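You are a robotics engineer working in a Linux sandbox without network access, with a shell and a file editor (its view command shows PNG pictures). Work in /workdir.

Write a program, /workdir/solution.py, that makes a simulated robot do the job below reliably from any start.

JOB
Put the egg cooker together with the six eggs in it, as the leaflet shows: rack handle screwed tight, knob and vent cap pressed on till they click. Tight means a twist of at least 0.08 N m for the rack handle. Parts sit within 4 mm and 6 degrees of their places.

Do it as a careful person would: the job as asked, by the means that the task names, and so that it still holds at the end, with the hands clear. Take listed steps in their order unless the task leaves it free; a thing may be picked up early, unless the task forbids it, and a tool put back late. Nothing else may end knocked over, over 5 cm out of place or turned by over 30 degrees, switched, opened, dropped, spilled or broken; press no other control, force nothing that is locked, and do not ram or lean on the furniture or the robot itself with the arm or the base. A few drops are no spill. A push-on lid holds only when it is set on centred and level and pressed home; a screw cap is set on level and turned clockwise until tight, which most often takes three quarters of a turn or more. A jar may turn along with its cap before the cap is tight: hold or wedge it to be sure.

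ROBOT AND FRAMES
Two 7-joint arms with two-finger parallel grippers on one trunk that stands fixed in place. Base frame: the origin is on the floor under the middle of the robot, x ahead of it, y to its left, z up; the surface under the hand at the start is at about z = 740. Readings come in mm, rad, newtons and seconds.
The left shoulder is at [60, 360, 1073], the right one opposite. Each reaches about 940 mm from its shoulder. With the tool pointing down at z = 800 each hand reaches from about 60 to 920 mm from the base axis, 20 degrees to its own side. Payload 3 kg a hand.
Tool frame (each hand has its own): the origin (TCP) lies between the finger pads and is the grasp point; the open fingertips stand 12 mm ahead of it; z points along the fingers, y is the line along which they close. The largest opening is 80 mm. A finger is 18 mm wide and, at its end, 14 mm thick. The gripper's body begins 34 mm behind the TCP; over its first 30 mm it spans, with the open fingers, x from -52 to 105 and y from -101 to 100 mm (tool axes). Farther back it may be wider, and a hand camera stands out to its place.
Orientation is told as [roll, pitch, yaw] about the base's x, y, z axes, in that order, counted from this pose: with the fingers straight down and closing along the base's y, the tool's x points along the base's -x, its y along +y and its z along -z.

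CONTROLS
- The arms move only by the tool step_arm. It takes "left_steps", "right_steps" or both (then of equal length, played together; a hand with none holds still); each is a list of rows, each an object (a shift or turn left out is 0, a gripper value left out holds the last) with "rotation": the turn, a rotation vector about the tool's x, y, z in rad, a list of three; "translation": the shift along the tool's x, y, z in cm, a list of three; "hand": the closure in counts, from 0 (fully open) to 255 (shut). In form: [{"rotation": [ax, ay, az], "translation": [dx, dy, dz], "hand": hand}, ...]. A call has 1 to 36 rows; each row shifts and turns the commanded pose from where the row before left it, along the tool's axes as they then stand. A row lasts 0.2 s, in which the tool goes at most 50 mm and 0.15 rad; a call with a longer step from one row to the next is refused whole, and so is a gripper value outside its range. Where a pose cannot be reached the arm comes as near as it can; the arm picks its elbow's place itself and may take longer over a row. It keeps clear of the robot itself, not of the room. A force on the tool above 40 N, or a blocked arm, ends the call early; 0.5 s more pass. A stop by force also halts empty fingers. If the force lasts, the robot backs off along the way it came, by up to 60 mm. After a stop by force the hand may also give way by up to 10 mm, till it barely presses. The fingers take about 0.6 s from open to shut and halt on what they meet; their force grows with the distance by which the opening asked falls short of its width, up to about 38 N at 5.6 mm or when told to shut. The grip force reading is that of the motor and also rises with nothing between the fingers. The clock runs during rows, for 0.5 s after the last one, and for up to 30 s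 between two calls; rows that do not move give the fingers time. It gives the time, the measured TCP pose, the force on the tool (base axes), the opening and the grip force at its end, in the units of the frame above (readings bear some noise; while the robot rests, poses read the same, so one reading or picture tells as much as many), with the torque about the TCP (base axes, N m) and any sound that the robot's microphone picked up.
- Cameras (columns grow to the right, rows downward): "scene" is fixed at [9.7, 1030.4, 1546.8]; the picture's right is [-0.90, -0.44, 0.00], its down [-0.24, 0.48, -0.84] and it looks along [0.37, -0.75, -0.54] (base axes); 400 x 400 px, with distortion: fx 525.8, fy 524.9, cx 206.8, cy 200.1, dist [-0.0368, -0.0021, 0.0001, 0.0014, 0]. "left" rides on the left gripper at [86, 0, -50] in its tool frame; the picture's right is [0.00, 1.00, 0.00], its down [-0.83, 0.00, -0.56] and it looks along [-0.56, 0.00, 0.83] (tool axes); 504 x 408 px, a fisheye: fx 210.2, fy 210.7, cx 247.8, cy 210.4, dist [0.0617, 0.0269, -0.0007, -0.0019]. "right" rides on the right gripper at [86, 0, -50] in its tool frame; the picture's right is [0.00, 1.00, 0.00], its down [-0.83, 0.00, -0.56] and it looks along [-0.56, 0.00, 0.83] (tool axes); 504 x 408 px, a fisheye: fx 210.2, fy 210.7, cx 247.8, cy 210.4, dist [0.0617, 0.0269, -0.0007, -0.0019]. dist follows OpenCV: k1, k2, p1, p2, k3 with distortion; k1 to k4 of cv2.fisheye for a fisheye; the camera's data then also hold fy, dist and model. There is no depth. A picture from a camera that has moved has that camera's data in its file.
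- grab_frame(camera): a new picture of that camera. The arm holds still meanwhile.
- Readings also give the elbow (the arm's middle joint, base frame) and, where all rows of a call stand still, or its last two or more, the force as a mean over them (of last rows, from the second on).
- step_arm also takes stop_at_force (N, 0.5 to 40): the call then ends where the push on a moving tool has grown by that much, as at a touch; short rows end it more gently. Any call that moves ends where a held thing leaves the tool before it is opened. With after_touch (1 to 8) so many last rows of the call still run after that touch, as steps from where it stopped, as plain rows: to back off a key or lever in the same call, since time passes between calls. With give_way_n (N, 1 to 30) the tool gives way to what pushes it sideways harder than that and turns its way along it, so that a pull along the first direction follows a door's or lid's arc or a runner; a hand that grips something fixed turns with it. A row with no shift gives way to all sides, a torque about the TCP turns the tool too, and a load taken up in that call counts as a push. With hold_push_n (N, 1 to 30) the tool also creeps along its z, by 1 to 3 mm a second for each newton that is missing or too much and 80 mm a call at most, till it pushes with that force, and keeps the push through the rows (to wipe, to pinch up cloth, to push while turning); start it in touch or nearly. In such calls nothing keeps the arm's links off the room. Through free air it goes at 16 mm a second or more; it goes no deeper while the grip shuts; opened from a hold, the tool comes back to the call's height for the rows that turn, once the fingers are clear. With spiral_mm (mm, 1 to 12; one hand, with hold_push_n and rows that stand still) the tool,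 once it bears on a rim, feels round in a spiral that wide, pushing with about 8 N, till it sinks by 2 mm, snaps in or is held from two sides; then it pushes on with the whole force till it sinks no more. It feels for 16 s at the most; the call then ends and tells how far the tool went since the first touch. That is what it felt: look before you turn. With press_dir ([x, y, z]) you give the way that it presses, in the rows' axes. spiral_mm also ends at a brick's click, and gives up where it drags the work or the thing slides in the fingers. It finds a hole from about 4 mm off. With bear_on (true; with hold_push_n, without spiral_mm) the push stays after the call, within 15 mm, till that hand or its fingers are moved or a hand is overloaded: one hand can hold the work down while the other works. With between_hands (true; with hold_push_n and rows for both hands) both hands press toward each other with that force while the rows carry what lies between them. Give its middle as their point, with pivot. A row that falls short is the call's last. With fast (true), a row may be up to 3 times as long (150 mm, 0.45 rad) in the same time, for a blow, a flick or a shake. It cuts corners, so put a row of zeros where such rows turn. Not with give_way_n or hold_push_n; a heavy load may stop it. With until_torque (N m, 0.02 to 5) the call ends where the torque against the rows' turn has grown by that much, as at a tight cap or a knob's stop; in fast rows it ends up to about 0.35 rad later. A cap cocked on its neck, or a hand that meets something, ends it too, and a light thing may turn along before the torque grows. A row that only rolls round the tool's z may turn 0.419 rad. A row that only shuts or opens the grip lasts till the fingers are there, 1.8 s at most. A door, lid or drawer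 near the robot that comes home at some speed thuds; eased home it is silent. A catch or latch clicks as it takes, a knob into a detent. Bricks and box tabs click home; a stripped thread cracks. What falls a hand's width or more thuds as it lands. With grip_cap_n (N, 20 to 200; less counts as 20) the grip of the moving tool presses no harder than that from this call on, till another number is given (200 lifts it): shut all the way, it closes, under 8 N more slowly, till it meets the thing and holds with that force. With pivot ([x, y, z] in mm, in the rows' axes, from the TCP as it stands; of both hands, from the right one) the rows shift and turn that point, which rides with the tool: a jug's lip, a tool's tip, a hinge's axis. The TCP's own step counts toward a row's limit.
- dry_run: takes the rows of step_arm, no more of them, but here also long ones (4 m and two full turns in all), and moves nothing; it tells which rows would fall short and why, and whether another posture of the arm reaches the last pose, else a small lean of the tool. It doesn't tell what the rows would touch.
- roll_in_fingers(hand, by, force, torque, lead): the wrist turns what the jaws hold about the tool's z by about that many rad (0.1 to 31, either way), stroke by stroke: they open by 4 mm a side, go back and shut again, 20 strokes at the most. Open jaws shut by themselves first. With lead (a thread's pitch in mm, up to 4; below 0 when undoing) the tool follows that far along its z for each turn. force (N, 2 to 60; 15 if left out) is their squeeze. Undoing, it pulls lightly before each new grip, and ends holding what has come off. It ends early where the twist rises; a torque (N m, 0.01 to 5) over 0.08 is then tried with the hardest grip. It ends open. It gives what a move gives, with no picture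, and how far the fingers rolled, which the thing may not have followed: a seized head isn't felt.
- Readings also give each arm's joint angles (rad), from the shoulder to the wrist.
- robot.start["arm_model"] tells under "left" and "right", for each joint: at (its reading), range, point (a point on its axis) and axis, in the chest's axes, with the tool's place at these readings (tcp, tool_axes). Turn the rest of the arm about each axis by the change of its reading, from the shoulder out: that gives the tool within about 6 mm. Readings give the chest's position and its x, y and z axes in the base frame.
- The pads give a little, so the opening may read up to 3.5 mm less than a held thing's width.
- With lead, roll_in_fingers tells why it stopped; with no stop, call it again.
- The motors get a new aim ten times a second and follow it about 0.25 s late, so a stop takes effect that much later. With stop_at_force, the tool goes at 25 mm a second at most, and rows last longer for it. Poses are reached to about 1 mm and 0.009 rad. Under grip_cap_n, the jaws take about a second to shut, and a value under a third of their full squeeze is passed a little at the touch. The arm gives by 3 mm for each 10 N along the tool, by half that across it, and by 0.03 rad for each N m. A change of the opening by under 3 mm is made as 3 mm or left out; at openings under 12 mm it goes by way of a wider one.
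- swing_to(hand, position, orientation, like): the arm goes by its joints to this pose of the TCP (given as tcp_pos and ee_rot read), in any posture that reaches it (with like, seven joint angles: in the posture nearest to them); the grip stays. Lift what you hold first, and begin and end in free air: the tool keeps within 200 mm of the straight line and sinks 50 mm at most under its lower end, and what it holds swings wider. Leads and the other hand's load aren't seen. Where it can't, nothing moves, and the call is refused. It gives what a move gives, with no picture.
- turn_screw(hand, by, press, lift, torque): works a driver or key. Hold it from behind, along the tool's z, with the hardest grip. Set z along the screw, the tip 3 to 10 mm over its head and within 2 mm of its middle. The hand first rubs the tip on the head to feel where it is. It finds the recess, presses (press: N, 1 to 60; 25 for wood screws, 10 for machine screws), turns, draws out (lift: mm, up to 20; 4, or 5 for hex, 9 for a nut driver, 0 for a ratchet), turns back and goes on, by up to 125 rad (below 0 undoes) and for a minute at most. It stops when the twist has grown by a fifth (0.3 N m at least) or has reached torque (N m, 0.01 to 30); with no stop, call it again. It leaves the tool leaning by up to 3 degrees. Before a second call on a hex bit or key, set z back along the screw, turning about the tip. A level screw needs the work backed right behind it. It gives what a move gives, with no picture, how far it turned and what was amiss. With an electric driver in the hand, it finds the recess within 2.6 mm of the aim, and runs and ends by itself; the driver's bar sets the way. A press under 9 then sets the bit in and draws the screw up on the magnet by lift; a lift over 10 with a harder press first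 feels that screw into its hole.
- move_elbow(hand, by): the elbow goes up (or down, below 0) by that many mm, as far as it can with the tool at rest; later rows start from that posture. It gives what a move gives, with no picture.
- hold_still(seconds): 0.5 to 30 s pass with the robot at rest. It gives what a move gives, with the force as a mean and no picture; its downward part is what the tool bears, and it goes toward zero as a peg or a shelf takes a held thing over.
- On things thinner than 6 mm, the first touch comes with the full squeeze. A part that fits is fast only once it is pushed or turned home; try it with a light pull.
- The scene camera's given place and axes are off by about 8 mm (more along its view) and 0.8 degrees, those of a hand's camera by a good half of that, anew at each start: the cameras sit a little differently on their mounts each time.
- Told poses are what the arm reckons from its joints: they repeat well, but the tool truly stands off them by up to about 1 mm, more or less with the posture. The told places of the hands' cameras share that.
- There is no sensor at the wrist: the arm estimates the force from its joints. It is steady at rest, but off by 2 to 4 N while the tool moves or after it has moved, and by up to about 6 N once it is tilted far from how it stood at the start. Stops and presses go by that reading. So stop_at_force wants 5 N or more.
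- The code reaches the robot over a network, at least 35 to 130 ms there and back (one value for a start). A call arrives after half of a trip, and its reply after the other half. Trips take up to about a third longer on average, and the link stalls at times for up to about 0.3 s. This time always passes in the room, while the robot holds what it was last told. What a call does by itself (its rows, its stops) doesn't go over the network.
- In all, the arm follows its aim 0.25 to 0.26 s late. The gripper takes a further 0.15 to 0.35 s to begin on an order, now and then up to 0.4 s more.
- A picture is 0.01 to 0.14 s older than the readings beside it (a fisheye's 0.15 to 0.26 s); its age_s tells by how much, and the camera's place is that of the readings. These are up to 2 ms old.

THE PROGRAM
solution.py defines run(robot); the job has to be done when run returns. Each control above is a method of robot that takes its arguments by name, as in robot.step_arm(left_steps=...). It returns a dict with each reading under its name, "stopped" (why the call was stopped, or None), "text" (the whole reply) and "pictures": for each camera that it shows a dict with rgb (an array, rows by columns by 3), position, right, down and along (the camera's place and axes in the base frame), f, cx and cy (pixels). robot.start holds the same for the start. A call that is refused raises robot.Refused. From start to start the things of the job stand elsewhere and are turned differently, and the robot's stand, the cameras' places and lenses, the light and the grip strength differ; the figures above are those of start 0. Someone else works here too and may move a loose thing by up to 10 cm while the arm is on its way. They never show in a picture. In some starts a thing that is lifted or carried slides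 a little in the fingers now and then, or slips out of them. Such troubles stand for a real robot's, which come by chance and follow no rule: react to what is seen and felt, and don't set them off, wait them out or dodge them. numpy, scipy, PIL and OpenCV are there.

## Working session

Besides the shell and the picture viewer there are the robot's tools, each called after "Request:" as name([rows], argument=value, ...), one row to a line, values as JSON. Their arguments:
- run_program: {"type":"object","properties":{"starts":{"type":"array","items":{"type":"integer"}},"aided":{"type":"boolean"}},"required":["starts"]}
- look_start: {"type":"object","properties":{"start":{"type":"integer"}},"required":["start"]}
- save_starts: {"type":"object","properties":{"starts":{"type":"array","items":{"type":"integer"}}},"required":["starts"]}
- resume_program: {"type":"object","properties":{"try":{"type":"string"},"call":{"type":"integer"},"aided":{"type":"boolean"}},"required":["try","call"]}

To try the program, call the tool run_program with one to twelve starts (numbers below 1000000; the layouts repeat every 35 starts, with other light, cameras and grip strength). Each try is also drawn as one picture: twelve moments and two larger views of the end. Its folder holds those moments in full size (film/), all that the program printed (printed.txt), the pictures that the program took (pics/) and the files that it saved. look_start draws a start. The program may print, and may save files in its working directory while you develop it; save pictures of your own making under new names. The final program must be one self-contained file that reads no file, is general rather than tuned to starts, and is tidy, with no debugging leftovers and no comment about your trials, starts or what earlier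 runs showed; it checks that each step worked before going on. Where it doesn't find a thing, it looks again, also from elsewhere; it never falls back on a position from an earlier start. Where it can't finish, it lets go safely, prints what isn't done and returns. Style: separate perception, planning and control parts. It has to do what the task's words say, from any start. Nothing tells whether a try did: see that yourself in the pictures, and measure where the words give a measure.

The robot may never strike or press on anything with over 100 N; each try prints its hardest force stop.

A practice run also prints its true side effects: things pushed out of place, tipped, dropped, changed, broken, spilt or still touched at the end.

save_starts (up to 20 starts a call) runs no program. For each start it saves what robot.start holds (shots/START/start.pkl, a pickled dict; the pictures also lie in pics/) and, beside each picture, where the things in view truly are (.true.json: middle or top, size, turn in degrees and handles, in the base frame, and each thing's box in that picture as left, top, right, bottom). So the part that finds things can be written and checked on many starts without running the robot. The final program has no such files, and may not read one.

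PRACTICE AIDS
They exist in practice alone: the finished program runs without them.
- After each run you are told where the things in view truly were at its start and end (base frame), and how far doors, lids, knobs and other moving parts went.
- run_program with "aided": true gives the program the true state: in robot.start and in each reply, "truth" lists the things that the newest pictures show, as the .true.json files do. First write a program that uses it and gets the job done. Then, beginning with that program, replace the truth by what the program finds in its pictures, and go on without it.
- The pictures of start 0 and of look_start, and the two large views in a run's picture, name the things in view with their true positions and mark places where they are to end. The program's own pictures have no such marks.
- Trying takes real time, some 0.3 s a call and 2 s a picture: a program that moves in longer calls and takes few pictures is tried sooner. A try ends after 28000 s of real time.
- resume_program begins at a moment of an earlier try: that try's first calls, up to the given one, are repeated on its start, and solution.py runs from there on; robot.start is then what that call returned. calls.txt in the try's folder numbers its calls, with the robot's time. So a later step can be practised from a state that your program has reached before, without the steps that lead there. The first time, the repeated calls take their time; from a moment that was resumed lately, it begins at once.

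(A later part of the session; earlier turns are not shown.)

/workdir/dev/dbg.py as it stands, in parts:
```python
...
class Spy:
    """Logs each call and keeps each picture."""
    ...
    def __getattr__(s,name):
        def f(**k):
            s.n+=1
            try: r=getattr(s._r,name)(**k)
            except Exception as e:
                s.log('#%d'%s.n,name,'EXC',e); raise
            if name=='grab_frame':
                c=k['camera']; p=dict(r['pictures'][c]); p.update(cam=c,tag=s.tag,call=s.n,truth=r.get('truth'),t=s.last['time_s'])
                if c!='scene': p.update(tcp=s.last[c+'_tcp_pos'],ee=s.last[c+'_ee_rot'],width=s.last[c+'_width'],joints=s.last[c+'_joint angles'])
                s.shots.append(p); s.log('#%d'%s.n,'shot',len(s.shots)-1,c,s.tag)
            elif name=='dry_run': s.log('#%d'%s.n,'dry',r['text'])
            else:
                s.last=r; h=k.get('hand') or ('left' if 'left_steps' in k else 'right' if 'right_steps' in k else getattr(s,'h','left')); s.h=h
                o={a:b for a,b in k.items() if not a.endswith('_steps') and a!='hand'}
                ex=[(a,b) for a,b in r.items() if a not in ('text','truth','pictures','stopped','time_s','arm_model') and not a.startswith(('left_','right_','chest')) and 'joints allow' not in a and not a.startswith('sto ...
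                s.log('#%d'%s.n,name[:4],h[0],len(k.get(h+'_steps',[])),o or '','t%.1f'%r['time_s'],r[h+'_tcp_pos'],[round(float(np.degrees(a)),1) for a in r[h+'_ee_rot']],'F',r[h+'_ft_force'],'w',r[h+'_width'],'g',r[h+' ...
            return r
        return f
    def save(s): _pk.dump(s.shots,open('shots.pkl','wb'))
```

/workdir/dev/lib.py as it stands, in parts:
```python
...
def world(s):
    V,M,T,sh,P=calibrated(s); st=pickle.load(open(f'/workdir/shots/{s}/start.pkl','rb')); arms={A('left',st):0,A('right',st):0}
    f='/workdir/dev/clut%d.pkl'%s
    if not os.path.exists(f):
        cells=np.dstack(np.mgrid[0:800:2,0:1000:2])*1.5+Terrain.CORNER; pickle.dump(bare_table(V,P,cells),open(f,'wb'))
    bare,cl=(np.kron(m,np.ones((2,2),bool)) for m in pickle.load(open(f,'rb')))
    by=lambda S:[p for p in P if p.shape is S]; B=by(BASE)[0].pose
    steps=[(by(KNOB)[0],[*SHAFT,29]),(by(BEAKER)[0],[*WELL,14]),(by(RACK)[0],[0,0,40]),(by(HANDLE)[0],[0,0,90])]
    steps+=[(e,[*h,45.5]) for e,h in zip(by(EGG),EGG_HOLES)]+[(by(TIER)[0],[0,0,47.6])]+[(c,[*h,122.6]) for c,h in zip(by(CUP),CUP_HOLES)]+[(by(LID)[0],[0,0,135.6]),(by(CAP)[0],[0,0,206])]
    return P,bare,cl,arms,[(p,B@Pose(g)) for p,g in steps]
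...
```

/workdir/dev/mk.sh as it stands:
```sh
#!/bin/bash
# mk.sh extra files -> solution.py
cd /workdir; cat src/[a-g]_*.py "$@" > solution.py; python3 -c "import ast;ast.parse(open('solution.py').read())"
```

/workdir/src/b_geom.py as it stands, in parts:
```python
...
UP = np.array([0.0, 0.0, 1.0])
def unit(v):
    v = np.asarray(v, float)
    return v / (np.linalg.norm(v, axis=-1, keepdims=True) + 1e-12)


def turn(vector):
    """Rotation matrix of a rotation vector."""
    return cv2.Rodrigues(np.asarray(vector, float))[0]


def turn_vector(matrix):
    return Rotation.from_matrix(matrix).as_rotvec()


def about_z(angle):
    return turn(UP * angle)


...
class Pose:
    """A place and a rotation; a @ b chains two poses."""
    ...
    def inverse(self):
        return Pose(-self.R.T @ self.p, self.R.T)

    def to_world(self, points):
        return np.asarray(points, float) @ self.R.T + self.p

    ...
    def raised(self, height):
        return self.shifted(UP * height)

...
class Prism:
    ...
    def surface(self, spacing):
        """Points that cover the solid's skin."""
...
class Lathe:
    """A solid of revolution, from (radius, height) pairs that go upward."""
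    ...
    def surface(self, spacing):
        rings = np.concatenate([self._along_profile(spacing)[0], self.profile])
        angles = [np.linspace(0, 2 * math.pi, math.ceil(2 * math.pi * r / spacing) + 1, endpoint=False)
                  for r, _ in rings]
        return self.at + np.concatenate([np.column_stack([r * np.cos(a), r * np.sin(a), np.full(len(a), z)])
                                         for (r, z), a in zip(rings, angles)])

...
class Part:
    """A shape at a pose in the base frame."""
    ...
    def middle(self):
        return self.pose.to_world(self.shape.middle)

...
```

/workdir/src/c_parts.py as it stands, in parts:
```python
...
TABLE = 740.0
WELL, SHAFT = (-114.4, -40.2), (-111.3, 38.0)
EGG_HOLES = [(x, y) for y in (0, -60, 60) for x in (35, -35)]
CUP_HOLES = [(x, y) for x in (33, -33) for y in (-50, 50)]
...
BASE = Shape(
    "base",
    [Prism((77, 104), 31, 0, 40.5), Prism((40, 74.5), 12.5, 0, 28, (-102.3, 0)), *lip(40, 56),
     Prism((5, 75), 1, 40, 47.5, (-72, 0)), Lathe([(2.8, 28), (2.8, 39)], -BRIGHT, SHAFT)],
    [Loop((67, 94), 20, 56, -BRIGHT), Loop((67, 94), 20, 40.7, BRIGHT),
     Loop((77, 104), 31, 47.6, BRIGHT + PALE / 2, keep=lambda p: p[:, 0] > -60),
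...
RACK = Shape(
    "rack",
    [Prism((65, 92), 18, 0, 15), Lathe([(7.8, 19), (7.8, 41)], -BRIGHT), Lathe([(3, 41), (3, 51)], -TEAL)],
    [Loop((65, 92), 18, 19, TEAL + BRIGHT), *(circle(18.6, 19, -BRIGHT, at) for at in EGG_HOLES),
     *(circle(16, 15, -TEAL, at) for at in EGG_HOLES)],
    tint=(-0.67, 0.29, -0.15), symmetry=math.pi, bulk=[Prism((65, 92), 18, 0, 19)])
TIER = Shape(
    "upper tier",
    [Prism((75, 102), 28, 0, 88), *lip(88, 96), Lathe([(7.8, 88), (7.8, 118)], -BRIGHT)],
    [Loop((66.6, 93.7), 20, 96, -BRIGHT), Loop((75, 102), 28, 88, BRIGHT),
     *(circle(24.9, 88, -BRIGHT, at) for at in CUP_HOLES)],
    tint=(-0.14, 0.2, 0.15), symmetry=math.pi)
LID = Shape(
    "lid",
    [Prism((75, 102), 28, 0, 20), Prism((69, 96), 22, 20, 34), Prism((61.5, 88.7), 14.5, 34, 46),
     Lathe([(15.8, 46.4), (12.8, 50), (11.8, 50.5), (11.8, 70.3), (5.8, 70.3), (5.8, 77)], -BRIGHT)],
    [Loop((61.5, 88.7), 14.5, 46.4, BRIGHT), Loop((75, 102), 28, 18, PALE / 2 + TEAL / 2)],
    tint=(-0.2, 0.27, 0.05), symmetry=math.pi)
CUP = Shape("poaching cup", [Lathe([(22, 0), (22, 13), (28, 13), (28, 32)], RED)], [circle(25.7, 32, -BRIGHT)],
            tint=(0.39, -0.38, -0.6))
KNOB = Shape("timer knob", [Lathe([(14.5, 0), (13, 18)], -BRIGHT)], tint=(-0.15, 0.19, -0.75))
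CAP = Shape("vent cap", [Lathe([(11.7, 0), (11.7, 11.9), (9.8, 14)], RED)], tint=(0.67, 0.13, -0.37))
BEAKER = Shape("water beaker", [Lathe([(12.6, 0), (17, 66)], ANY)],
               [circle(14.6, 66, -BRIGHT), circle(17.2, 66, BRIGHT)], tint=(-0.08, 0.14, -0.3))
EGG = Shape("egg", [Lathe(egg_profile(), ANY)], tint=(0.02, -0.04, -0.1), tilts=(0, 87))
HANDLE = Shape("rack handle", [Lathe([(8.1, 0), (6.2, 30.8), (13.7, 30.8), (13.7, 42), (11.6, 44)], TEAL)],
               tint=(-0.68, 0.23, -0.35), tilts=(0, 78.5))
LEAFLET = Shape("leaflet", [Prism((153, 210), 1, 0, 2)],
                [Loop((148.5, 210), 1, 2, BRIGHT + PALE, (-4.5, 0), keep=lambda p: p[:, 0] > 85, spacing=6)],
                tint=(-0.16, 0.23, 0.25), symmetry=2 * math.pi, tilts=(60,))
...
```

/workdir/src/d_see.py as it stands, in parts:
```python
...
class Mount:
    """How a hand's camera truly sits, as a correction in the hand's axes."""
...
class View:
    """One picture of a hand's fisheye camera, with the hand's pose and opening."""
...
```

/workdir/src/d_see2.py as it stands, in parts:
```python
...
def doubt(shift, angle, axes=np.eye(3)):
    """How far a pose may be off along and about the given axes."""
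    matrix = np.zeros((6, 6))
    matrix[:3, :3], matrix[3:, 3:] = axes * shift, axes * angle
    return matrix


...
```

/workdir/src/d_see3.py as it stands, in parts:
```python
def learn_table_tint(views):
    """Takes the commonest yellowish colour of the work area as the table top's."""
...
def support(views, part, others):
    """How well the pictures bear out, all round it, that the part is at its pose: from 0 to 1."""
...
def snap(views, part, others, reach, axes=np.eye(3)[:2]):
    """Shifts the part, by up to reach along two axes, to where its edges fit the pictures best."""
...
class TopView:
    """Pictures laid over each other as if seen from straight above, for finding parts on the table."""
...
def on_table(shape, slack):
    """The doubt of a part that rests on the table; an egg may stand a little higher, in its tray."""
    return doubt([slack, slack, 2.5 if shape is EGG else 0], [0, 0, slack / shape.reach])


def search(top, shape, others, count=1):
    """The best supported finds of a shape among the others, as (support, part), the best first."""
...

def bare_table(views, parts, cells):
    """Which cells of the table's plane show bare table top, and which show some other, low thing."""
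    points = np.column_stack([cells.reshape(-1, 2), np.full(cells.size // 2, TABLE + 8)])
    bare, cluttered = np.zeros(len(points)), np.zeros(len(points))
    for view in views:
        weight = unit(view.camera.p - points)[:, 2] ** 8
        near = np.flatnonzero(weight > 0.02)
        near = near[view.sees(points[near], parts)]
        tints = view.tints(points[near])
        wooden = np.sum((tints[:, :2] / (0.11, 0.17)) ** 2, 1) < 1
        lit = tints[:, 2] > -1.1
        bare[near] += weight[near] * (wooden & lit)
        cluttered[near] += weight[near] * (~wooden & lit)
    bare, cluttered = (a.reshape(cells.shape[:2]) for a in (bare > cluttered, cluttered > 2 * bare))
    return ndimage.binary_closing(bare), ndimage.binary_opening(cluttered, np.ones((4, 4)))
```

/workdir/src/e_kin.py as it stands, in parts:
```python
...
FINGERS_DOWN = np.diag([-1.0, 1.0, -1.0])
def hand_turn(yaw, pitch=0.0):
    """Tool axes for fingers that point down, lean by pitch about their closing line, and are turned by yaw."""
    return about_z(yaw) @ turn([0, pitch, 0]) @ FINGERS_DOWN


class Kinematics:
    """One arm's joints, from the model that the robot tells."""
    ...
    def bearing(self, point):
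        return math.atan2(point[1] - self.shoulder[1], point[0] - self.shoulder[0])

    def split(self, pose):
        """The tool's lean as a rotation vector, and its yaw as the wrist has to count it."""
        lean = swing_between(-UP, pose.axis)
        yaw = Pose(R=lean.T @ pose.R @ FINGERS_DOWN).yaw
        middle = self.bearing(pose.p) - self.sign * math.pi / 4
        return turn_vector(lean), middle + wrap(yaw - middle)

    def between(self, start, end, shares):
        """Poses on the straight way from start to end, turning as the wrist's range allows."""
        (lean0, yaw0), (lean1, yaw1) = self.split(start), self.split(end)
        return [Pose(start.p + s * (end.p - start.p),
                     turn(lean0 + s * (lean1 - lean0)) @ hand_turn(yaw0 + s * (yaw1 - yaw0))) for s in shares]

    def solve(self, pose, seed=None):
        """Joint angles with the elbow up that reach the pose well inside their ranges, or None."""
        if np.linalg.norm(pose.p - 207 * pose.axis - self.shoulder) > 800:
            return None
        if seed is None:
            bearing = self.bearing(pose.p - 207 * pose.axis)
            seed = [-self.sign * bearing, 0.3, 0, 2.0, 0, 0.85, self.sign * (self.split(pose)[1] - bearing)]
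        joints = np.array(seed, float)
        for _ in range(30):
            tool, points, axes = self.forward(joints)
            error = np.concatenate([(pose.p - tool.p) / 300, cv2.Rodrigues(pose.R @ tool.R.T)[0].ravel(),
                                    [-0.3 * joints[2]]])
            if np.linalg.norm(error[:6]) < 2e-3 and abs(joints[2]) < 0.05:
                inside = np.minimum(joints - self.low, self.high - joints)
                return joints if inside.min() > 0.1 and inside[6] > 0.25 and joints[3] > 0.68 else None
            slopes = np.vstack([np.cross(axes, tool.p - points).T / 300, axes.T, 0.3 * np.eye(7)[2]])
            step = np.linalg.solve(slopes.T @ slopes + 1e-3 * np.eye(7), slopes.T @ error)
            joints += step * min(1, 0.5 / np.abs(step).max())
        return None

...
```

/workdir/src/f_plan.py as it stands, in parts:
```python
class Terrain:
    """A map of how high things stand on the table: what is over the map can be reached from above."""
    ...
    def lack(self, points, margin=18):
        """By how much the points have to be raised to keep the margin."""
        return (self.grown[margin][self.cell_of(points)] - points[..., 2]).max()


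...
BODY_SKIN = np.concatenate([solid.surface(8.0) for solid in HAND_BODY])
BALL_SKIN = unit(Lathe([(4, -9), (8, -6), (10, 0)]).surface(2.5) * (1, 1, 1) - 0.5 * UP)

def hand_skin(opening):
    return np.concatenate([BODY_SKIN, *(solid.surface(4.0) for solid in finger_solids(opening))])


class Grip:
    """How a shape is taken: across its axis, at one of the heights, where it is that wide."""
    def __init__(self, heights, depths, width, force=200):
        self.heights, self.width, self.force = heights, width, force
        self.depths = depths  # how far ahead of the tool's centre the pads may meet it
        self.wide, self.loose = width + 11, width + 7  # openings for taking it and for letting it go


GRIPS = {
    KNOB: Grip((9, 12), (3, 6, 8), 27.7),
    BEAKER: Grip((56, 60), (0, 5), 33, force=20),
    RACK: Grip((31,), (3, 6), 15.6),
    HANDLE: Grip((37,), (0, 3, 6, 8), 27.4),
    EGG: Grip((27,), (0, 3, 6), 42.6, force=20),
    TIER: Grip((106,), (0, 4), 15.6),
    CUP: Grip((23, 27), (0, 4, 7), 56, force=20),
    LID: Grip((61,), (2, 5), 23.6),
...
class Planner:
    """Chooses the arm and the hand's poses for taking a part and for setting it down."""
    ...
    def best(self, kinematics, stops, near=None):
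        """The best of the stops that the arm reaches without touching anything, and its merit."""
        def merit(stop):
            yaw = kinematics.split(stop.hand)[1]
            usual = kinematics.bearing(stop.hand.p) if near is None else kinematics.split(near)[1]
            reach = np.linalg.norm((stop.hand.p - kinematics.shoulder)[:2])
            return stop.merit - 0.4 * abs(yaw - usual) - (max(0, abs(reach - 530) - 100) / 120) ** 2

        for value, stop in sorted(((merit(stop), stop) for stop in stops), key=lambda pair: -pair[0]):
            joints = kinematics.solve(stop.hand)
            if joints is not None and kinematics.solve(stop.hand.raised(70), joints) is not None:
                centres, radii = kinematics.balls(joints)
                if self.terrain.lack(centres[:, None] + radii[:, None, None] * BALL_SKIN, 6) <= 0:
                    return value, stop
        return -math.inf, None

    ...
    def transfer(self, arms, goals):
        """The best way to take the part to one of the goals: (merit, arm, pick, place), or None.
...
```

```bash
cd /workdir; python3 - <<'E'
s=open('src/d_see3.py').read()
s=s.replace("""    return ndimage.binary_closing(bare), ndimage.binary_opening(cluttered, np.ones((4, 4)))
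""","""    labels, _ = ndimage.label(ndimage.binary_opening(bare, np.ones((3, 3))))
    largest = np.argwhere(labels == 1 + np.argmax(np.bincount(labels.ravel())[1:]))
    table = cv2.fillConvexPoly(np.zeros(bare.shape, np.uint8), cv2.convexHull(largest[:, ::-1].astype(np.int32)), 1) > 0
    return table, table & ndimage.binary_opening(cluttered, np.ones((4, 4)))
""").replace('''def bare_table(views, parts, cells):
    """Which cells of the table's plane show bare table top, and which show some other, low thing."""''','''def map_table(views, parts, cells):
    """Which cells of the table's plane belong to the table, and which of them hold some other, low thing."""''')
open('src/d_see3.py','w').write(s)

s=open('src/e_kin.py').read()
a=s.index('    def between'); b=s.index('    def solve')
s=s[:a]+'''    def between(self, start, end, shares, arc=False):
        """Poses on the way from start to end, straight or in an arc round the shoulder, as the wrist can turn."""
        (lean0, yaw0), (lean1, yaw1) = self.split(start), self.split(end)
        places = [start.p + s * (end.p - start.p) for s in shares]
        if arc:
            sweep = self.bearing(end.p) - self.bearing(start.p)
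            first, last = start.p - self.shoulder, about_z(-sweep) @ (end.p - self.shoulder)
            places = [self.shoulder + about_z(s * sweep) @ (first + s * (last - first)) for s in shares]
        return [Pose(place, turn(lean0 + s * (lean1 - lean0)) @ hand_turn(yaw0 + s * (yaw1 - yaw0)))
                for place, s in zip(places, shares)]

    def angle_between(self, start, end):
        (lean0, yaw0), (lean1, yaw1) = self.split(start), self.split(end)
        return math.hypot(np.linalg.norm(lean1 - lean0), yaw1 - yaw0)

    def reach(self, pose):
        """Joint angles for a pose that the arm can come to from fingers down by leaning the hand, or None."""
        lean, yaw = self.split(pose)
        count = 1 + int(np.linalg.norm(lean) / 0.45) if np.linalg.norm(lean) > 0.9 else 1
        joints = None
        for step in self.between(Pose(pose.p, hand_turn(yaw)), pose, np.arange(1, count + 1) / count):
            before, joints = joints, self.solve(step, joints)
            if joints is None or before is not None and np.abs(joints - before).max() > 0.8:
                return None
        return joints

'''+s[b:]
open('src/e_kin.py','w').write(s)
s=open('src/f_plan.py').read()
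s=s.replace("joints = kinematics.solve(stop.hand)\n","joints = kinematics.reach(stop.hand)\n")
s=s.replace("CUP: Grip((23, 27), (0, 4, 7), 56","CUP: Grip((25, 28), (4, 7, 9), 56")
s=s.replace("width + 11, width + 7","width + 11, width + 6")
s+='''

def route(kinematics, start, end, skin, terrain):
    """Poses that lead up from start, over everything on the way, and down to end; skin rides with the tool."""
    count = 2 + int(np.linalg.norm(end.p - start.p) / 20 + kinematics.angle_between(start, end) / 0.15)
    shares = np.linspace(0, 1, count)
    level = 12 + max(pose.p[2] + terrain.lack(pose.to_world(skin))
                     for pose in kinematics.between(start, end, shares, arc=True))
    return start.raised(max(0, level - start.p[2])), end.raised(max(0, level - end.p[2]))
'''
open('src/f_plan.py','w').write(s)
E
cat > src/d_see4.py <<'E'


COUNTS = {RACK: 1, BASE: 1, TIER: 1, LID: 1, CUP: 4, BEAKER: 1, HANDLE: 1, KNOB: 1, CAP: 1, EGG: 6}
WORK_AREA = (200, -560), (1000, 540)
SURE = 0.4  # support from which a find is believed


class Scene:
    """What is known to be on the table."""

    def __init__(self):
        self.parts = []
        self.table = self.clutter = None

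    def of(self, shape):
        return [part for part in self.parts if part.shape is shape]

    def others(self, *parts):
        return [other for other in self.parts if other not in parts]

    def missing(self):
        return [shape for shape, count in COUNTS.items() if len(self.of(shape)) < count]

    def calibrate(self, views):
        """Learns the cameras' colours and mounts from the large parts, wherever they stand."""
        for mount in {id(view.mount): view.mount for view in views}.values():
            learn_table_tint([view for view in views if view.mount is mount])
        top, parts = TopView(views, *WORK_AREA, 5), []
        for shape in (RACK, BASE, TIER, LID, CUP):
            parts += [Part(shape, pose) for pose in top.places(shape, 0, COUNTS[shape], parts)]
        fit(views, parts, [on_table(part.shape, 8) for part in parts], spans=(10, 8, 6, 4, 3, 2), calibrate=True)
        self.parts = [part for part in parts if support(views, part, parts) > 0.3]

    def complete(self, views):
        """Adds the parts that are still missing; returns places that deserve a closer look."""
        top, hints = TopView(views, *WORK_AREA, 2.5), []
        for shape in self.missing():
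            wanted = COUNTS[shape] - len(self.of(shape))
            for score, part in search(top, shape, self.parts, wanted)[:wanted]:
                log('find', shape.name, round(score, 2), part.middle.round(), round(part.pose.tilt, 2))  #DEV
                if score > SURE:
                    self.parts.append(part)
                else:
                    hints.append(part.middle)
        return hints

    def add_leaflet(self, views):
        """The leaflet stands behind the parts, and is in the way of the hands there."""
        top = TopView(views, (self.of(BASE)[0].pose.p[0] + 150, -560), (1250, 540), 5)
        finds = search(top, LEAFLET, self.parts)
        log('leaflet', [(round(s, 2), p.middle.round()) for s, p in finds[:2]])  #DEV
        self.parts += [part for _, part in finds[:1]]

    def locate(self, views, part, doubts, reach=10, axes=np.eye(3)[:2]):
        """Corrects a part's pose from close pictures; tells whether they show it there."""
        before, others = part.pose, self.others(part)
        if reach:
            snap(views, part, others, reach, axes)
        fit(views, [part], [doubts], others, (4, 3, 2))
        score = support(views, part, others)
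        log('  locate', part.shape.name, round(score, 2), (part.pose.p - before.p).round(1), np.degrees(turn_vector(part.pose.R @ before.R.T)).round(1))  #DEV
        if score < 0.3:
            part.pose = before
        return score >= 0.3
E
cat > src/g_ctl.py <<'E'


# =============================================================================
# Control
# =============================================================================

class Trouble(Exception):
    """A step went otherwise than planned; the job looks again and tries anew."""


class Arm:
    """Moves one arm and keeps its newest readings."""

    FULL_OPENING = 80.2

    def __init__(self, robot, side):
        self.robot, self.side = robot, side
        self.kinematics = Kinematics(side, robot.start)
        self.mount = Mount()
        self.reply = robot.start
        self.rest = Pose([400, 520 * self.kinematics.sign, TABLE + 340], FINGERS_DOWN)

    def _reading(self, name):
        return self.reply[f"{self.side}_{name}"]

    @property
    def pose(self):
        return Pose(self._reading("tcp_pos"),
                    Rotation.from_euler("xyz", self._reading("ee_rot")).as_matrix() @ FINGERS_DOWN)

    @property
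    def opening(self):
        return self._reading("width")

    @property
    def joints(self):
        return np.array(self._reading("joint angles"))

    def call(self, control, **arguments):
        self.reply = getattr(self.robot, control)(**arguments)
        return self.reply

    def play(self, rows, **options):
        """Runs rows of step_arm; tells why they were stopped, or None."""
        for first in range(0, len(rows), 36):
            stopped = self.call("step_arm", **{f"{self.side}_steps": rows[first:first + 36]}, **options)["stopped"]
            if stopped:
                return stopped
        return None

    def rows(self, start, end, stride, arc=False):
        """Rows that lead from one pose to another, with at most stride mm in each."""
        length = np.linalg.norm(end.p - start.p) * (1.2 if arc else 1)
        count = math.ceil(max(length / stride, self.kinematics.angle_between(start, end) / 0.135, 1))
        poses = [start] + self.kinematics.between(start, end, np.arange(1, count + 1) / count, arc)
        steps = [a.inverse() @ b for a, b in zip(poses, poses[1:])]
        return [{"translation": (step.p / 10).tolist(), "rotation": turn_vector(step.R).tolist()} for step in steps]

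    def miss(self, pose):
        return np.linalg.norm(self.pose.p - pose.p)

    def counts(self, opening):
        return int(np.clip(round(255 * (1 - opening / self.FULL_OPENING)), 0, 255))

    def move(self, pose, stride=20, **options):
        """Goes straight to the pose and comes to rest; tells why it was stopped, or None."""
        return self.play(self.rows(self.pose, pose, stride) + [{}], **options)

    def hop(self, up, over, end, stride, opening=None):
        """Goes up, across and down; the fingers go to the opening on the way across."""
        rise = self.rows(self.pose, up, 25) + [{}] if self.miss(up) > 1 else []
        across = self.rows(up, over, stride, arc=True)
        if opening is not None:
            across[0]["hand"] = self.counts(opening)
        fall = [{}] + self.rows(over, end, 25) if over.p[2] - end.p[2] > 1 else []
        stopped = self.play(rise + across + fall + [{}])
        if not stopped and 2 < self.miss(end) < 15:
            stopped = self.move(end)
        if stopped or self.miss(end) > 5:
            raise Trouble(stopped or f"the {self.side} arm fell short")

    def settle(self, pose):
        """Corrects what the last move has left of the way to the pose."""
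        for _ in range(3):
            if self.miss(pose) < 0.7 or self.move(pose):
                return

    def feel_to(self, pose, stride, force):
        """Goes to the pose unless something is in the way; tells whether it got there."""
        for _ in range(3):
            before = self.pose
            if not self.move(pose, stride, stop_at_force=force):
                return True
            if self.miss(before) < 2:
                break
        return False

    def press(self, force, spiral=None):
        """Pushes straight down, feeling round for a hole first if a spiral is given; tells what was heard."""
        options = {"spiral_mm": spiral} if spiral else {}
        self.play([{}] * 6, hold_push_n=force, press_dir=(self.pose.R.T @ -UP).tolist(), **options)
        return str(self.reply.get("heard") or "")

    def set_opening(self, opening, **options):
        self.play([{"hand": self.counts(opening)}], **options)

    def look(self):
        picture = self.robot.grab_frame(camera=self.side)["pictures"][self.side]
        return View(picture, self.pose, self.opening, self.mount)
E
cat > src/h_job.py <<'E'


# =============================================================================
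# The job
# =============================================================================

CAMERA = np.array([86.0, 0.0, -50.0])  # in the tool's axes

# Where the left hand's camera surveys the table from: x, y, height, yaw and pitch in degrees.
SURVEY = [(360, 340, 340, 0, 15), (660, 340, 385, -70, 15), (630, 120, 385, -10, 8),
          (520, 230, 385, -150, 10), (360, 70, 340, 40, 15)]


def camera_at(place, yaw, pitch):
    """The hand's pose that puts its camera at the place."""
    R = hand_turn(yaw, pitch)
    return Pose(np.asarray(place, float) - R @ CAMERA, R)


class Seat:
    """Where a part belongs: on which other part, and at which point of it."""

    def __init__(self, shape, on, point, entry, press=0):
        self.shape, self.on, self.local = shape, on, Pose(point)
        self.entry = entry  # height over the seat at which the part meets the rim or the pin
        self.press = press  # force that makes it click home
        self.part = None


def leaflet_steps():
    return [Seat(KNOB, BASE, (*SHAFT, 29), 10, press=24), Seat(BEAKER, BASE, (*WELL, 14), 14),
            Seat(RACK, BASE, (0, 0, 40.5), 16), Seat(HANDLE, RACK, (0, 0, 41), 10),
            *(Seat(EGG, RACK, (*hole, 5.5), 8) for hole in EGG_HOLES), Seat(TIER, BASE, (0, 0, 47.6), 9),
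            *(Seat(CUP, TIER, (*hole, 75), 13) for hole in CUP_HOLES), Seat(LID, TIER, (0, 0, 88), 8),
            Seat(CAP, LID, (0, 0, 70.3), 7, press=24)]


class Job:
    def __init__(self, robot):
        self.arms = [Arm(robot, "left"), Arm(robot, "right")]
        self.arm = self.arms[0]
        self.scene = Scene()
        self.seats = leaflet_steps()
        self.held = self.in_hand = None

    # -- getting about

    def travel(self, pose, opening=None):
        """Takes the working hand, with what it holds, over everything to the pose."""
        arm = self.arm
        skins = [hand_skin(arm.opening), hand_skin(opening or arm.opening), WRIST_SKIN]
        if self.held:
            skins.append(self.in_hand.to_world(self.held.shape.skin))
        terrain = Terrain(self.scene.others(self.held))
        up, over = route(arm.kinematics, arm.pose, pose, np.concatenate(skins), terrain)
        arm.hop(up, over, pose, 36 if self.held else 48, opening)

    def use(self, arm):
        """Makes the arm the working one; the other gets out of the way."""
        for other in self.arms:
            if other is not arm and other.miss(other.rest) > 20:
                self.arm = other
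                self.travel(other.rest)
        self.arm = arm

    def look(self):
        if self.held:
            self.held.pose = self.arm.pose @ self.in_hand
        return self.arm.look()

    # -- finding things

    def survey(self):
        views = []
        for arm in self.arms:
            self.use(arm)
            sign = arm.kinematics.sign
            for x, y, height, yaw, pitch in SURVEY:
                self.travel(camera_at((x, sign * y, TABLE + height), math.radians(sign * yaw), math.radians(pitch)), 80)
                views.append(self.look())
        scene = self.scene
        scene.calibrate(views)
        scene.add_leaflet(views)
        for hint in scene.complete(views):
            views += self.look_closer(hint)
        scene.complete(views)
        fit(views, scene.parts, [on_table(part.shape, 2) for part in scene.parts], spans=(2, 2), calibrate=True)
        cells = np.dstack(np.mgrid[:Terrain.SIZE[0]:2, :Terrain.SIZE[1]:2]) * Terrain.CELL + Terrain.CORNER
        scene.table, scene.clutter = (np.kron(cell, np.ones((2, 2), bool)) for cell in map_table(views, scene.parts, cells))

    def look_closer(self, place, height=230):
        """Two pictures of a place from above, from different sides."""
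        self.use(min(self.arms, key=lambda arm: abs(np.linalg.norm((place - arm.kinematics.shoulder)[:2]) - 450)))
        kinematics, views = self.arm.kinematics, []
        terrain = Terrain(self.scene.parts)
        for side in (-0.7, 0.7):
            yaw = kinematics.bearing(place) + side
            for back in range(40, 300, 30):
                pose = camera_at(place * (1, 1, 0) + UP * (TABLE + height) - about_z(yaw)[:, 0] * back, yaw, 0.1)
                pose = pose.raised(max(0, 25 + terrain.lack(pose.to_world(hand_skin(80)))))
                if kinematics.reach(pose) is not None:
                    self.travel(pose, 80)
                    views.append(self.look())
                    break
        return views

    # -- taking and setting down

    def goal(self, seat):
        return self.scene.of(seat.on)[0].pose @ seat.local

    def plan(self, part, goals):
        bonus = {arm: 1.0 * (arm is self.arm) for arm in self.arms}
        plan = Planner(part, self.scene.others(part), self.scene.clutter).transfer(bonus, goals)
        if plan is None:
            raise Trouble(f"found no way to take the {part.shape.name}")
        log('plan', part.shape.name, plan[1].side, round(plan[0], 1), [(s.clearance, s.hand.p.round(), np.degrees(plan[1].kinematics.split(s.hand)[0]).round(), round(np.degrees(plan[1].kinematics.split(s.hand)[1]))) for s in plan[2:]])  #DEV
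        return plan[1:]

    def take(self, part, pick):
        arm, grip = self.arm, GRIPS[part.shape]
        grasp = pick.part_pose.inverse() @ pick.hand
        self.travel(pick.hand.raised(max(45, TABLE + 85 - pick.hand.p[2])), grip.wide)
        if not self.scene.locate([self.look()], part, on_table(part.shape, 3)):
            raise Trouble(f"the {part.shape.name} isn't where it was")
        hand = part.pose @ grasp
        arm.move(hand.raised(40))
        if not arm.feel_to(hand, 5, 8):
            raise Trouble(f"the hand met something on its way to the {part.shape.name}")
        arm.set_opening(0, grip_cap_n=grip.force)
        if abs(arm.opening - grip.width + 1) > 3.5:
            raise Trouble(f"the fingers missed the {part.shape.name}")
        self.held, self.in_hand = part, arm.pose.inverse() @ part.pose
        self.in_hand.p[1] -= self.in_hand.to_world(UP * grip.heights[0])[1]

    def measure_over(self, seat):
        """Looks at the held part and at the part that it goes on."""
        arm, part = self.arm, self.held
        views = [self.look()]
        axes = arm.pose.R
        self.scene.locate(views, part, doubt((1.5, 0.4, 1.5), (0.01, 0.05, 0.03), axes), 0)
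        self.in_hand = arm.pose.inverse() @ part.pose
        self.scene.locate(views, self.scene.of(seat.on)[0], doubt((1.5, 1.5, 0.5), (0, 0, 0.01)), 0)

    def insert(self, seat, place):
        arm, part = self.arm, self.held
        spin = self.goal(seat).inverse() @ place.part_pose
        spin = Pose(R=spin.R)
        self.travel(place.hand.raised(seat.entry + 25))
        self.measure_over(seat)
        hand = self.goal(seat) @ spin @ self.in_hand.inverse()
        arm.move(hand.raised(seat.entry + 5), 10)
        arm.settle(hand.raised(seat.entry + 5))
        arm.move(hand.raised(-5), 1.5, stop_at_force=5)
        log('  touch', (arm.pose.p - hand.p).round(1))  #DEV
        if seat.press:
            heard = arm.press(seat.press, 3)
            log('  pressed', heard, (arm.pose.p - hand.p).round(1), arm.reply['text'][-300:])  #DEV
        elif seat.shape is HANDLE:
            self.look()
            arm.press(8, 3)
            log('  pressed', (arm.pose.p - hand.p).round(1), arm.reply['text'][-300:])  #DEV

    def let_go(self):
        arm, part = self.arm, self.held
        part.pose = arm.pose @ self.in_hand
        arm.set_opening(GRIPS[part.shape].loose)
        self.held = None
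        arm.move(arm.pose.raised(20), 5)
        arm.move(arm.pose.raised(25))
        self.scene.locate([self.look()], part, doubt(1.5, 0.04 if not part.shape.symmetry else 0.02), 0)

    def screw(self, seat):
        arm, part = self.arm, seat.part
        yaw = arm.kinematics.bearing(part.pose.p) - arm.kinematics.sign * math.pi / 4
        hand = Pose(part.pose.to_world(UP * 39), hand_turn(yaw))
        self.travel(hand.raised(40), 40)
        self.scene.locate([self.look()], part, doubt(1.5, 0.04), 0)
        hand = Pose(part.pose.to_world(UP * 39), hand_turn(yaw))
        arm.feel_to(hand, 5, 8)
        for _ in range(3):
            arm.call("roll_in_fingers", hand=arm.side, by=12, force=15, torque=0.15, lead=2)
            log('  roll', arm.reply['text'])  #DEV
            self.look()
            if arm.reply["stopped"]:
                break
        arm.move(arm.pose.raised(40))
        part.pose = self.goal(seat)
        self.scene.locate([self.look()], part, doubt((1, 1, 4), 0.02), 0)

    def run(self):
        self.survey()
        for seat in self.seats:
            taken = [s.part for s in self.seats]
            part = next(p for p in self.scene.of(seat.shape) if p not in taken)
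            goal = self.goal(seat).raised(8 if seat.shape is HANDLE else 0)
            arm, pick, place = self.plan(part, [goal])
            self.use(arm)
            self.take(part, pick)
            self.insert(seat, place)
            self.let_go()
            seat.part = part
            rel = self.goal(seat).inverse() @ part.pose  #DEV
            log('SEATED', seat.shape.name, rel.p.round(1), round(np.degrees(rel.tilt), 1), 'q3', self.arm.joints[2])  #DEV
            if seat.shape is HANDLE:
                self.screw(seat)
        self.travel(self.arm.rest)


def run(robot):
    Job(robot).run()
E
python3 - <<'E'
s=open('/workdir/src/f_plan.py').read()
s=s.replace("""BALL_SKIN = unit(Lathe([(4, -9), (8, -6), (10, 0)]).surface(2.5) * (1, 1, 1) - 0.5 * UP)""","""WRIST_SKIN = Lathe([(150, -270), (150, -200), (60, -160), (60, -106)]).surface(25.0)
BALL_SKIN = unit(Lathe([(4, -9), (8, -6), (10, 0)]).surface(2.5) - 0.5 * UP)""")
open('/workdir/src/f_plan.py','w').write(s)
s=open('/workdir/dev/dbg.py').read()
s=s.replace("s.log('#%d'%s.n,name[:4],h[0]","s.log('#%d'%s.n,name[:4],h[0]").replace("        return f\n","        return f\n")
s+='''
_SPY=None
def log(*a):
    if _SPY: _SPY.log('>',*a)
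_run=run
def run(robot):
    global _SPY
    np.set_printoptions(precision=2,suppress=True,linewidth=200,legacy='1.25')
    _SPY=Spy(robot)
    try: _run(_SPY)
    except Exception:
        import traceback; _SPY.log(traceback.format_exc()); print(traceback.format_exc()[-300:])
    finally: _SPY.save()
'''
open('/workdir/dev/dbg.py','w').write(s)
E
sed -i 's/\[a-g\]_/[a-h]_/' dev/mk.sh; sed -i 's/bare_table/map_table/; s/^np.set_printoptions.*/&\nlog=lambda *a:None/' dev/lib.py; rm dev/clut*.pkl; dev/mk.sh dev/dbg.py
```

```text
(no output)
```

Request:
run_program(starts=[2,5,12])

```text
start 2: the program ran to its end; ended at 103 s after 45 calls; force stops 0; side effects: none; picture: runs/011_start2/film.png
truly, at the start (base frame, mm): egg cooker base middle [497.0, 61.0, 768.0], turned -86.0 degrees; egg rack middle [469.0, 297.0, 765.0], turned -90.0 degrees; fresh egg middle [425.0, -176.0, 772.0], turned -87.0 degrees; fresh egg middle [497.0, -172.0, 772.0], turned -87.0 degrees; fresh egg middle [428.0, -237.0, 772.0], turned -87.0 degrees; fresh egg middle [500.0, -234.0, 772.0], turned -87.0 degrees; fresh egg middle [431.0, -299.0, 772.0], turned -87.0 degrees; fresh egg middle [776.0, -180.0, 768.0], turned -151.0 degrees; upper tier middle [635.0, 293.0, 799.0], turned -92.0 degrees; poaching cup middle [770.0, 286.0, 756.0], turned -110.0 degrees; poaching cup middle [684.0, 77.0, 756.0], turned -175.0 degrees; poaching cup middle [677.0, -15.0, 756.0], turned -92.0 degrees; poaching cup middle [786.0, -40.0, 756.0], turned -5.0 degrees; cooker lid middle [637.0, -222.0, 778.0], turned -88.0 degrees; water beaker middle [510.0, -95.0, 773.0], turned -80.0 degrees; rack handle middle [393.0, -98.0, 752.0], turned 116.0 degrees
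truly, at the end (base frame, mm): egg cooker base middle [497.0, 61.0, 768.0], turned -86.0 degrees; egg rack middle [469.0, 297.0, 765.0], turned -90.0 degrees; fresh egg middle [425.0, -176.0, 772.0], turned -87.0 degrees; fresh egg middle [497.0, -172.0, 772.0], turned -87.0 degrees; fresh egg middle [428.0, -237.0, 772.0], turned -87.0 degrees; fresh egg middle [500.0, -234.0, 772.0], turned -87.0 degrees; fresh egg middle [431.0, -299.0, 772.0], turned -87.0 degrees; fresh egg middle [776.0, -180.0, 768.0], turned -151.0 degrees; upper tier middle [635.0, 293.0, 799.0], turned -92.0 degrees; poaching cup middle [770.0, 286.0, 756.0], turned -110.0 degrees; poaching cup middle [684.0, 77.0, 756.0], turned -175.0 degrees; poaching cup middle [677.0, -15.0, 756.0], turned -92.0 degrees; poaching cup middle [786.0, -40.0, 756.0], turned -5.0 degrees; cooker lid middle [637.0, -222.0, 778.0], turned -88.0 degrees; water beaker middle [510.0, -95.0, 773.0], turned -80.0 degrees; rack handle middle [393.0, -98.0, 752.0], turned 116.0 degrees
n run
    Job(robot).run()
    ~~~~~~~~~~~~~~^^
  File "solution.py", line 1402, in run
    self.take(part, pick)
    ~~~~~~~~~^^^^^^^^^^^^
  File "solution.py", line 1328, in take
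    raise Trouble(f"the {part.shape.name} isn't where it was")
<run_path>.Trouble: the water beaker isn't where it was

start 5: the program ran to its end; ended at 118 s after 58 calls; force stops 0; side effects: none; picture: runs/011_start5/film.png
truly, at the start (base frame, mm): egg cooker base middle [547.0, -59.0, 768.0], turned -90.0 degrees; egg rack middle [489.0, 195.0, 765.0], turned -88.0 degrees; fresh egg middle [483.0, -296.0, 772.0], turned -93.0 degrees; fresh egg middle [555.0, -299.0, 772.0], turned -93.0 degrees; fresh egg middle [480.0, -358.0, 772.0], turned -93.0 degrees; fresh egg middle [552.0, -361.0, 772.0], turned -93.0 degrees; fresh egg middle [477.0, -420.0, 772.0], turned -93.0 degrees; fresh egg middle [549.0, -423.0, 772.0], turned -93.0 degrees; upper tier middle [700.0, 164.0, 799.0], turned -4.0 degrees; poaching cup middle [775.0, 24.0, 756.0], turned -113.0 degrees; poaching cup middle [711.0, -109.0, 756.0], turned 46.0 degrees; poaching cup middle [820.0, -314.0, 756.0], turned 71.0 degrees; poaching cup middle [806.0, -139.0, 756.0], turned -88.0 degrees; cooker lid middle [687.0, -322.0, 778.0], turned -88.0 degrees; water beaker middle [570.0, -222.0, 773.0], turned -93.0 degrees; rack handle middle [514.0, -218.0, 752.0], turned 83.0 degrees
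truly, at the end (base frame, mm): egg cooker base middle [547.0, -60.0, 768.0], turned -90.0 degrees; egg rack middle [489.0, 195.0, 765.0], turned -88.0 degrees; fresh egg middle [483.0, -296.0, 772.0], turned -93.0 degrees; fresh egg middle [555.0, -299.0, 772.0], turned -93.0 degrees; fresh egg middle [480.0, -358.0, 772.0], turned -93.0 degrees; fresh egg middle [552.0, -361.0, 772.0], turned -93.0 degrees; fresh egg middle [477.0, -420.0, 772.0], turned -93.0 degrees; fresh egg middle [549.0, -423.0, 772.0], turned -93.0 degrees; upper tier middle [700.0, 164.0, 799.0], turned -4.0 degrees; poaching cup middle [775.0, 24.0, 756.0], turned -113.0 degrees; poaching cup middle [711.0, -109.0, 756.0], turned 46.0 degrees; poaching cup middle [820.0, -314.0, 756.0], turned 71.0 degrees; poaching cup middle [806.0, -139.0, 756.0], turned -88.0 degrees; cooker lid middle [687.0, -322.0, 778.0], turned -88.0 degrees; water beaker middle [466.0, -98.0, 787.0], turned -47.0 degrees; rack handle middle [507.0, -216.0, 752.0], turned 151.0 degrees
 1414, in run
    Job(robot).run()
    ~~~~~~~~~~~~~~^^
  File "solution.py", line 1402, in run
    self.take(part, pick)
    ~~~~~~~~~^^^^^^^^^^^^
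  File "solution.py", line 1328, in take
    raise Trouble(f"the {part.shape.name} isn't where it was")
<run_path>.Trouble: the rack isn't where it was

start 12: the program ran to its end; ended at 257 s after 91 calls; force stops 0; side effects: none; picture: runs/011_start12/film.png
truly, at the start (base frame, mm): egg cooker base middle [498.0, 40.0, 768.0], turned -90.0 degrees; egg rack middle [482.0, 299.0, 765.0], turned -93.0 degrees; fresh egg middle [413.0, -166.0, 772.0], turned -84.0 degrees; fresh egg middle [666.0, -71.0, 768.0], turned 26.0 degrees; fresh egg middle [420.0, -228.0, 772.0], turned -84.0 degrees; fresh egg middle [491.0, -221.0, 772.0], turned -84.0 degrees; fresh egg middle [426.0, -290.0, 772.0], turned -84.0 degrees; fresh egg middle [497.0, -282.0, 772.0], turned -84.0 degrees; upper tier middle [657.0, 280.0, 799.0], turned -92.0 degrees; poaching cup middle [667.0, 130.0, 756.0], turned -90.0 degrees; poaching cup middle [768.0, -102.0, 756.0], turned 180.0 degrees; poaching cup middle [673.0, 14.0, 756.0], turned 165.0 degrees; poaching cup middle [786.0, -5.0, 756.0], turned 27.0 degrees; cooker lid middle [672.0, -244.0, 778.0], turned -9.0 degrees; water beaker middle [589.0, -99.0, 773.0], turned -177.0 degrees; rack handle middle [407.0, -95.0, 762.0], turned -90.0 degrees
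truly, at the end (base frame, mm): egg cooker base middle [497.0, 40.0, 768.0], turned -90.0 degrees; egg rack middle [529.0, 39.0, 805.0], turned -89.0 degrees; fresh egg middle [413.0, -166.0, 772.0], turned -84.0 degrees; fresh egg middle [666.0, -71.0, 768.0], turned 26.0 degrees; fresh egg middle [420.0, -228.0, 772.0], turned -84.0 degrees; fresh egg middle [491.0, -221.0, 772.0], turned -84.0 degrees; fresh egg middle [426.0, -290.0, 772.0], turned -84.0 degrees; fresh egg middle [497.0, -282.0, 772.0], turned -84.0 degrees; upper tier middle [657.0, 280.0, 799.0], turned -92.0 degrees; poaching cup middle [667.0, 130.0, 756.0], turned -90.0 degrees; poaching cup middle [768.0, -102.0, 756.0], turned 180.0 degrees; poaching cup middle [673.0, 14.0, 756.0], turned 165.0 degrees; poaching cup middle [786.0, -5.0, 756.0], turned 27.0 degrees; cooker lid middle [672.0, -244.0, 778.0], turned -9.0 degrees; water beaker middle [415.0, 0.0, 787.0], turned 152.0 degrees; rack handle middle [529.0, 39.0, 843.0], turned -139.0 degrees
e 1414, in run
    Job(robot).run()
    ~~~~~~~~~~~~~~^^
  File "solution.py", line 1402, in run
    self.take(part, pick)
    ~~~~~~~~~^^^^^^^^^^^^
  File "solution.py", line 1328, in take
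    raise Trouble(f"the {part.shape.name} isn't where it was")
<run_path>.Trouble: the egg isn't where it was
```

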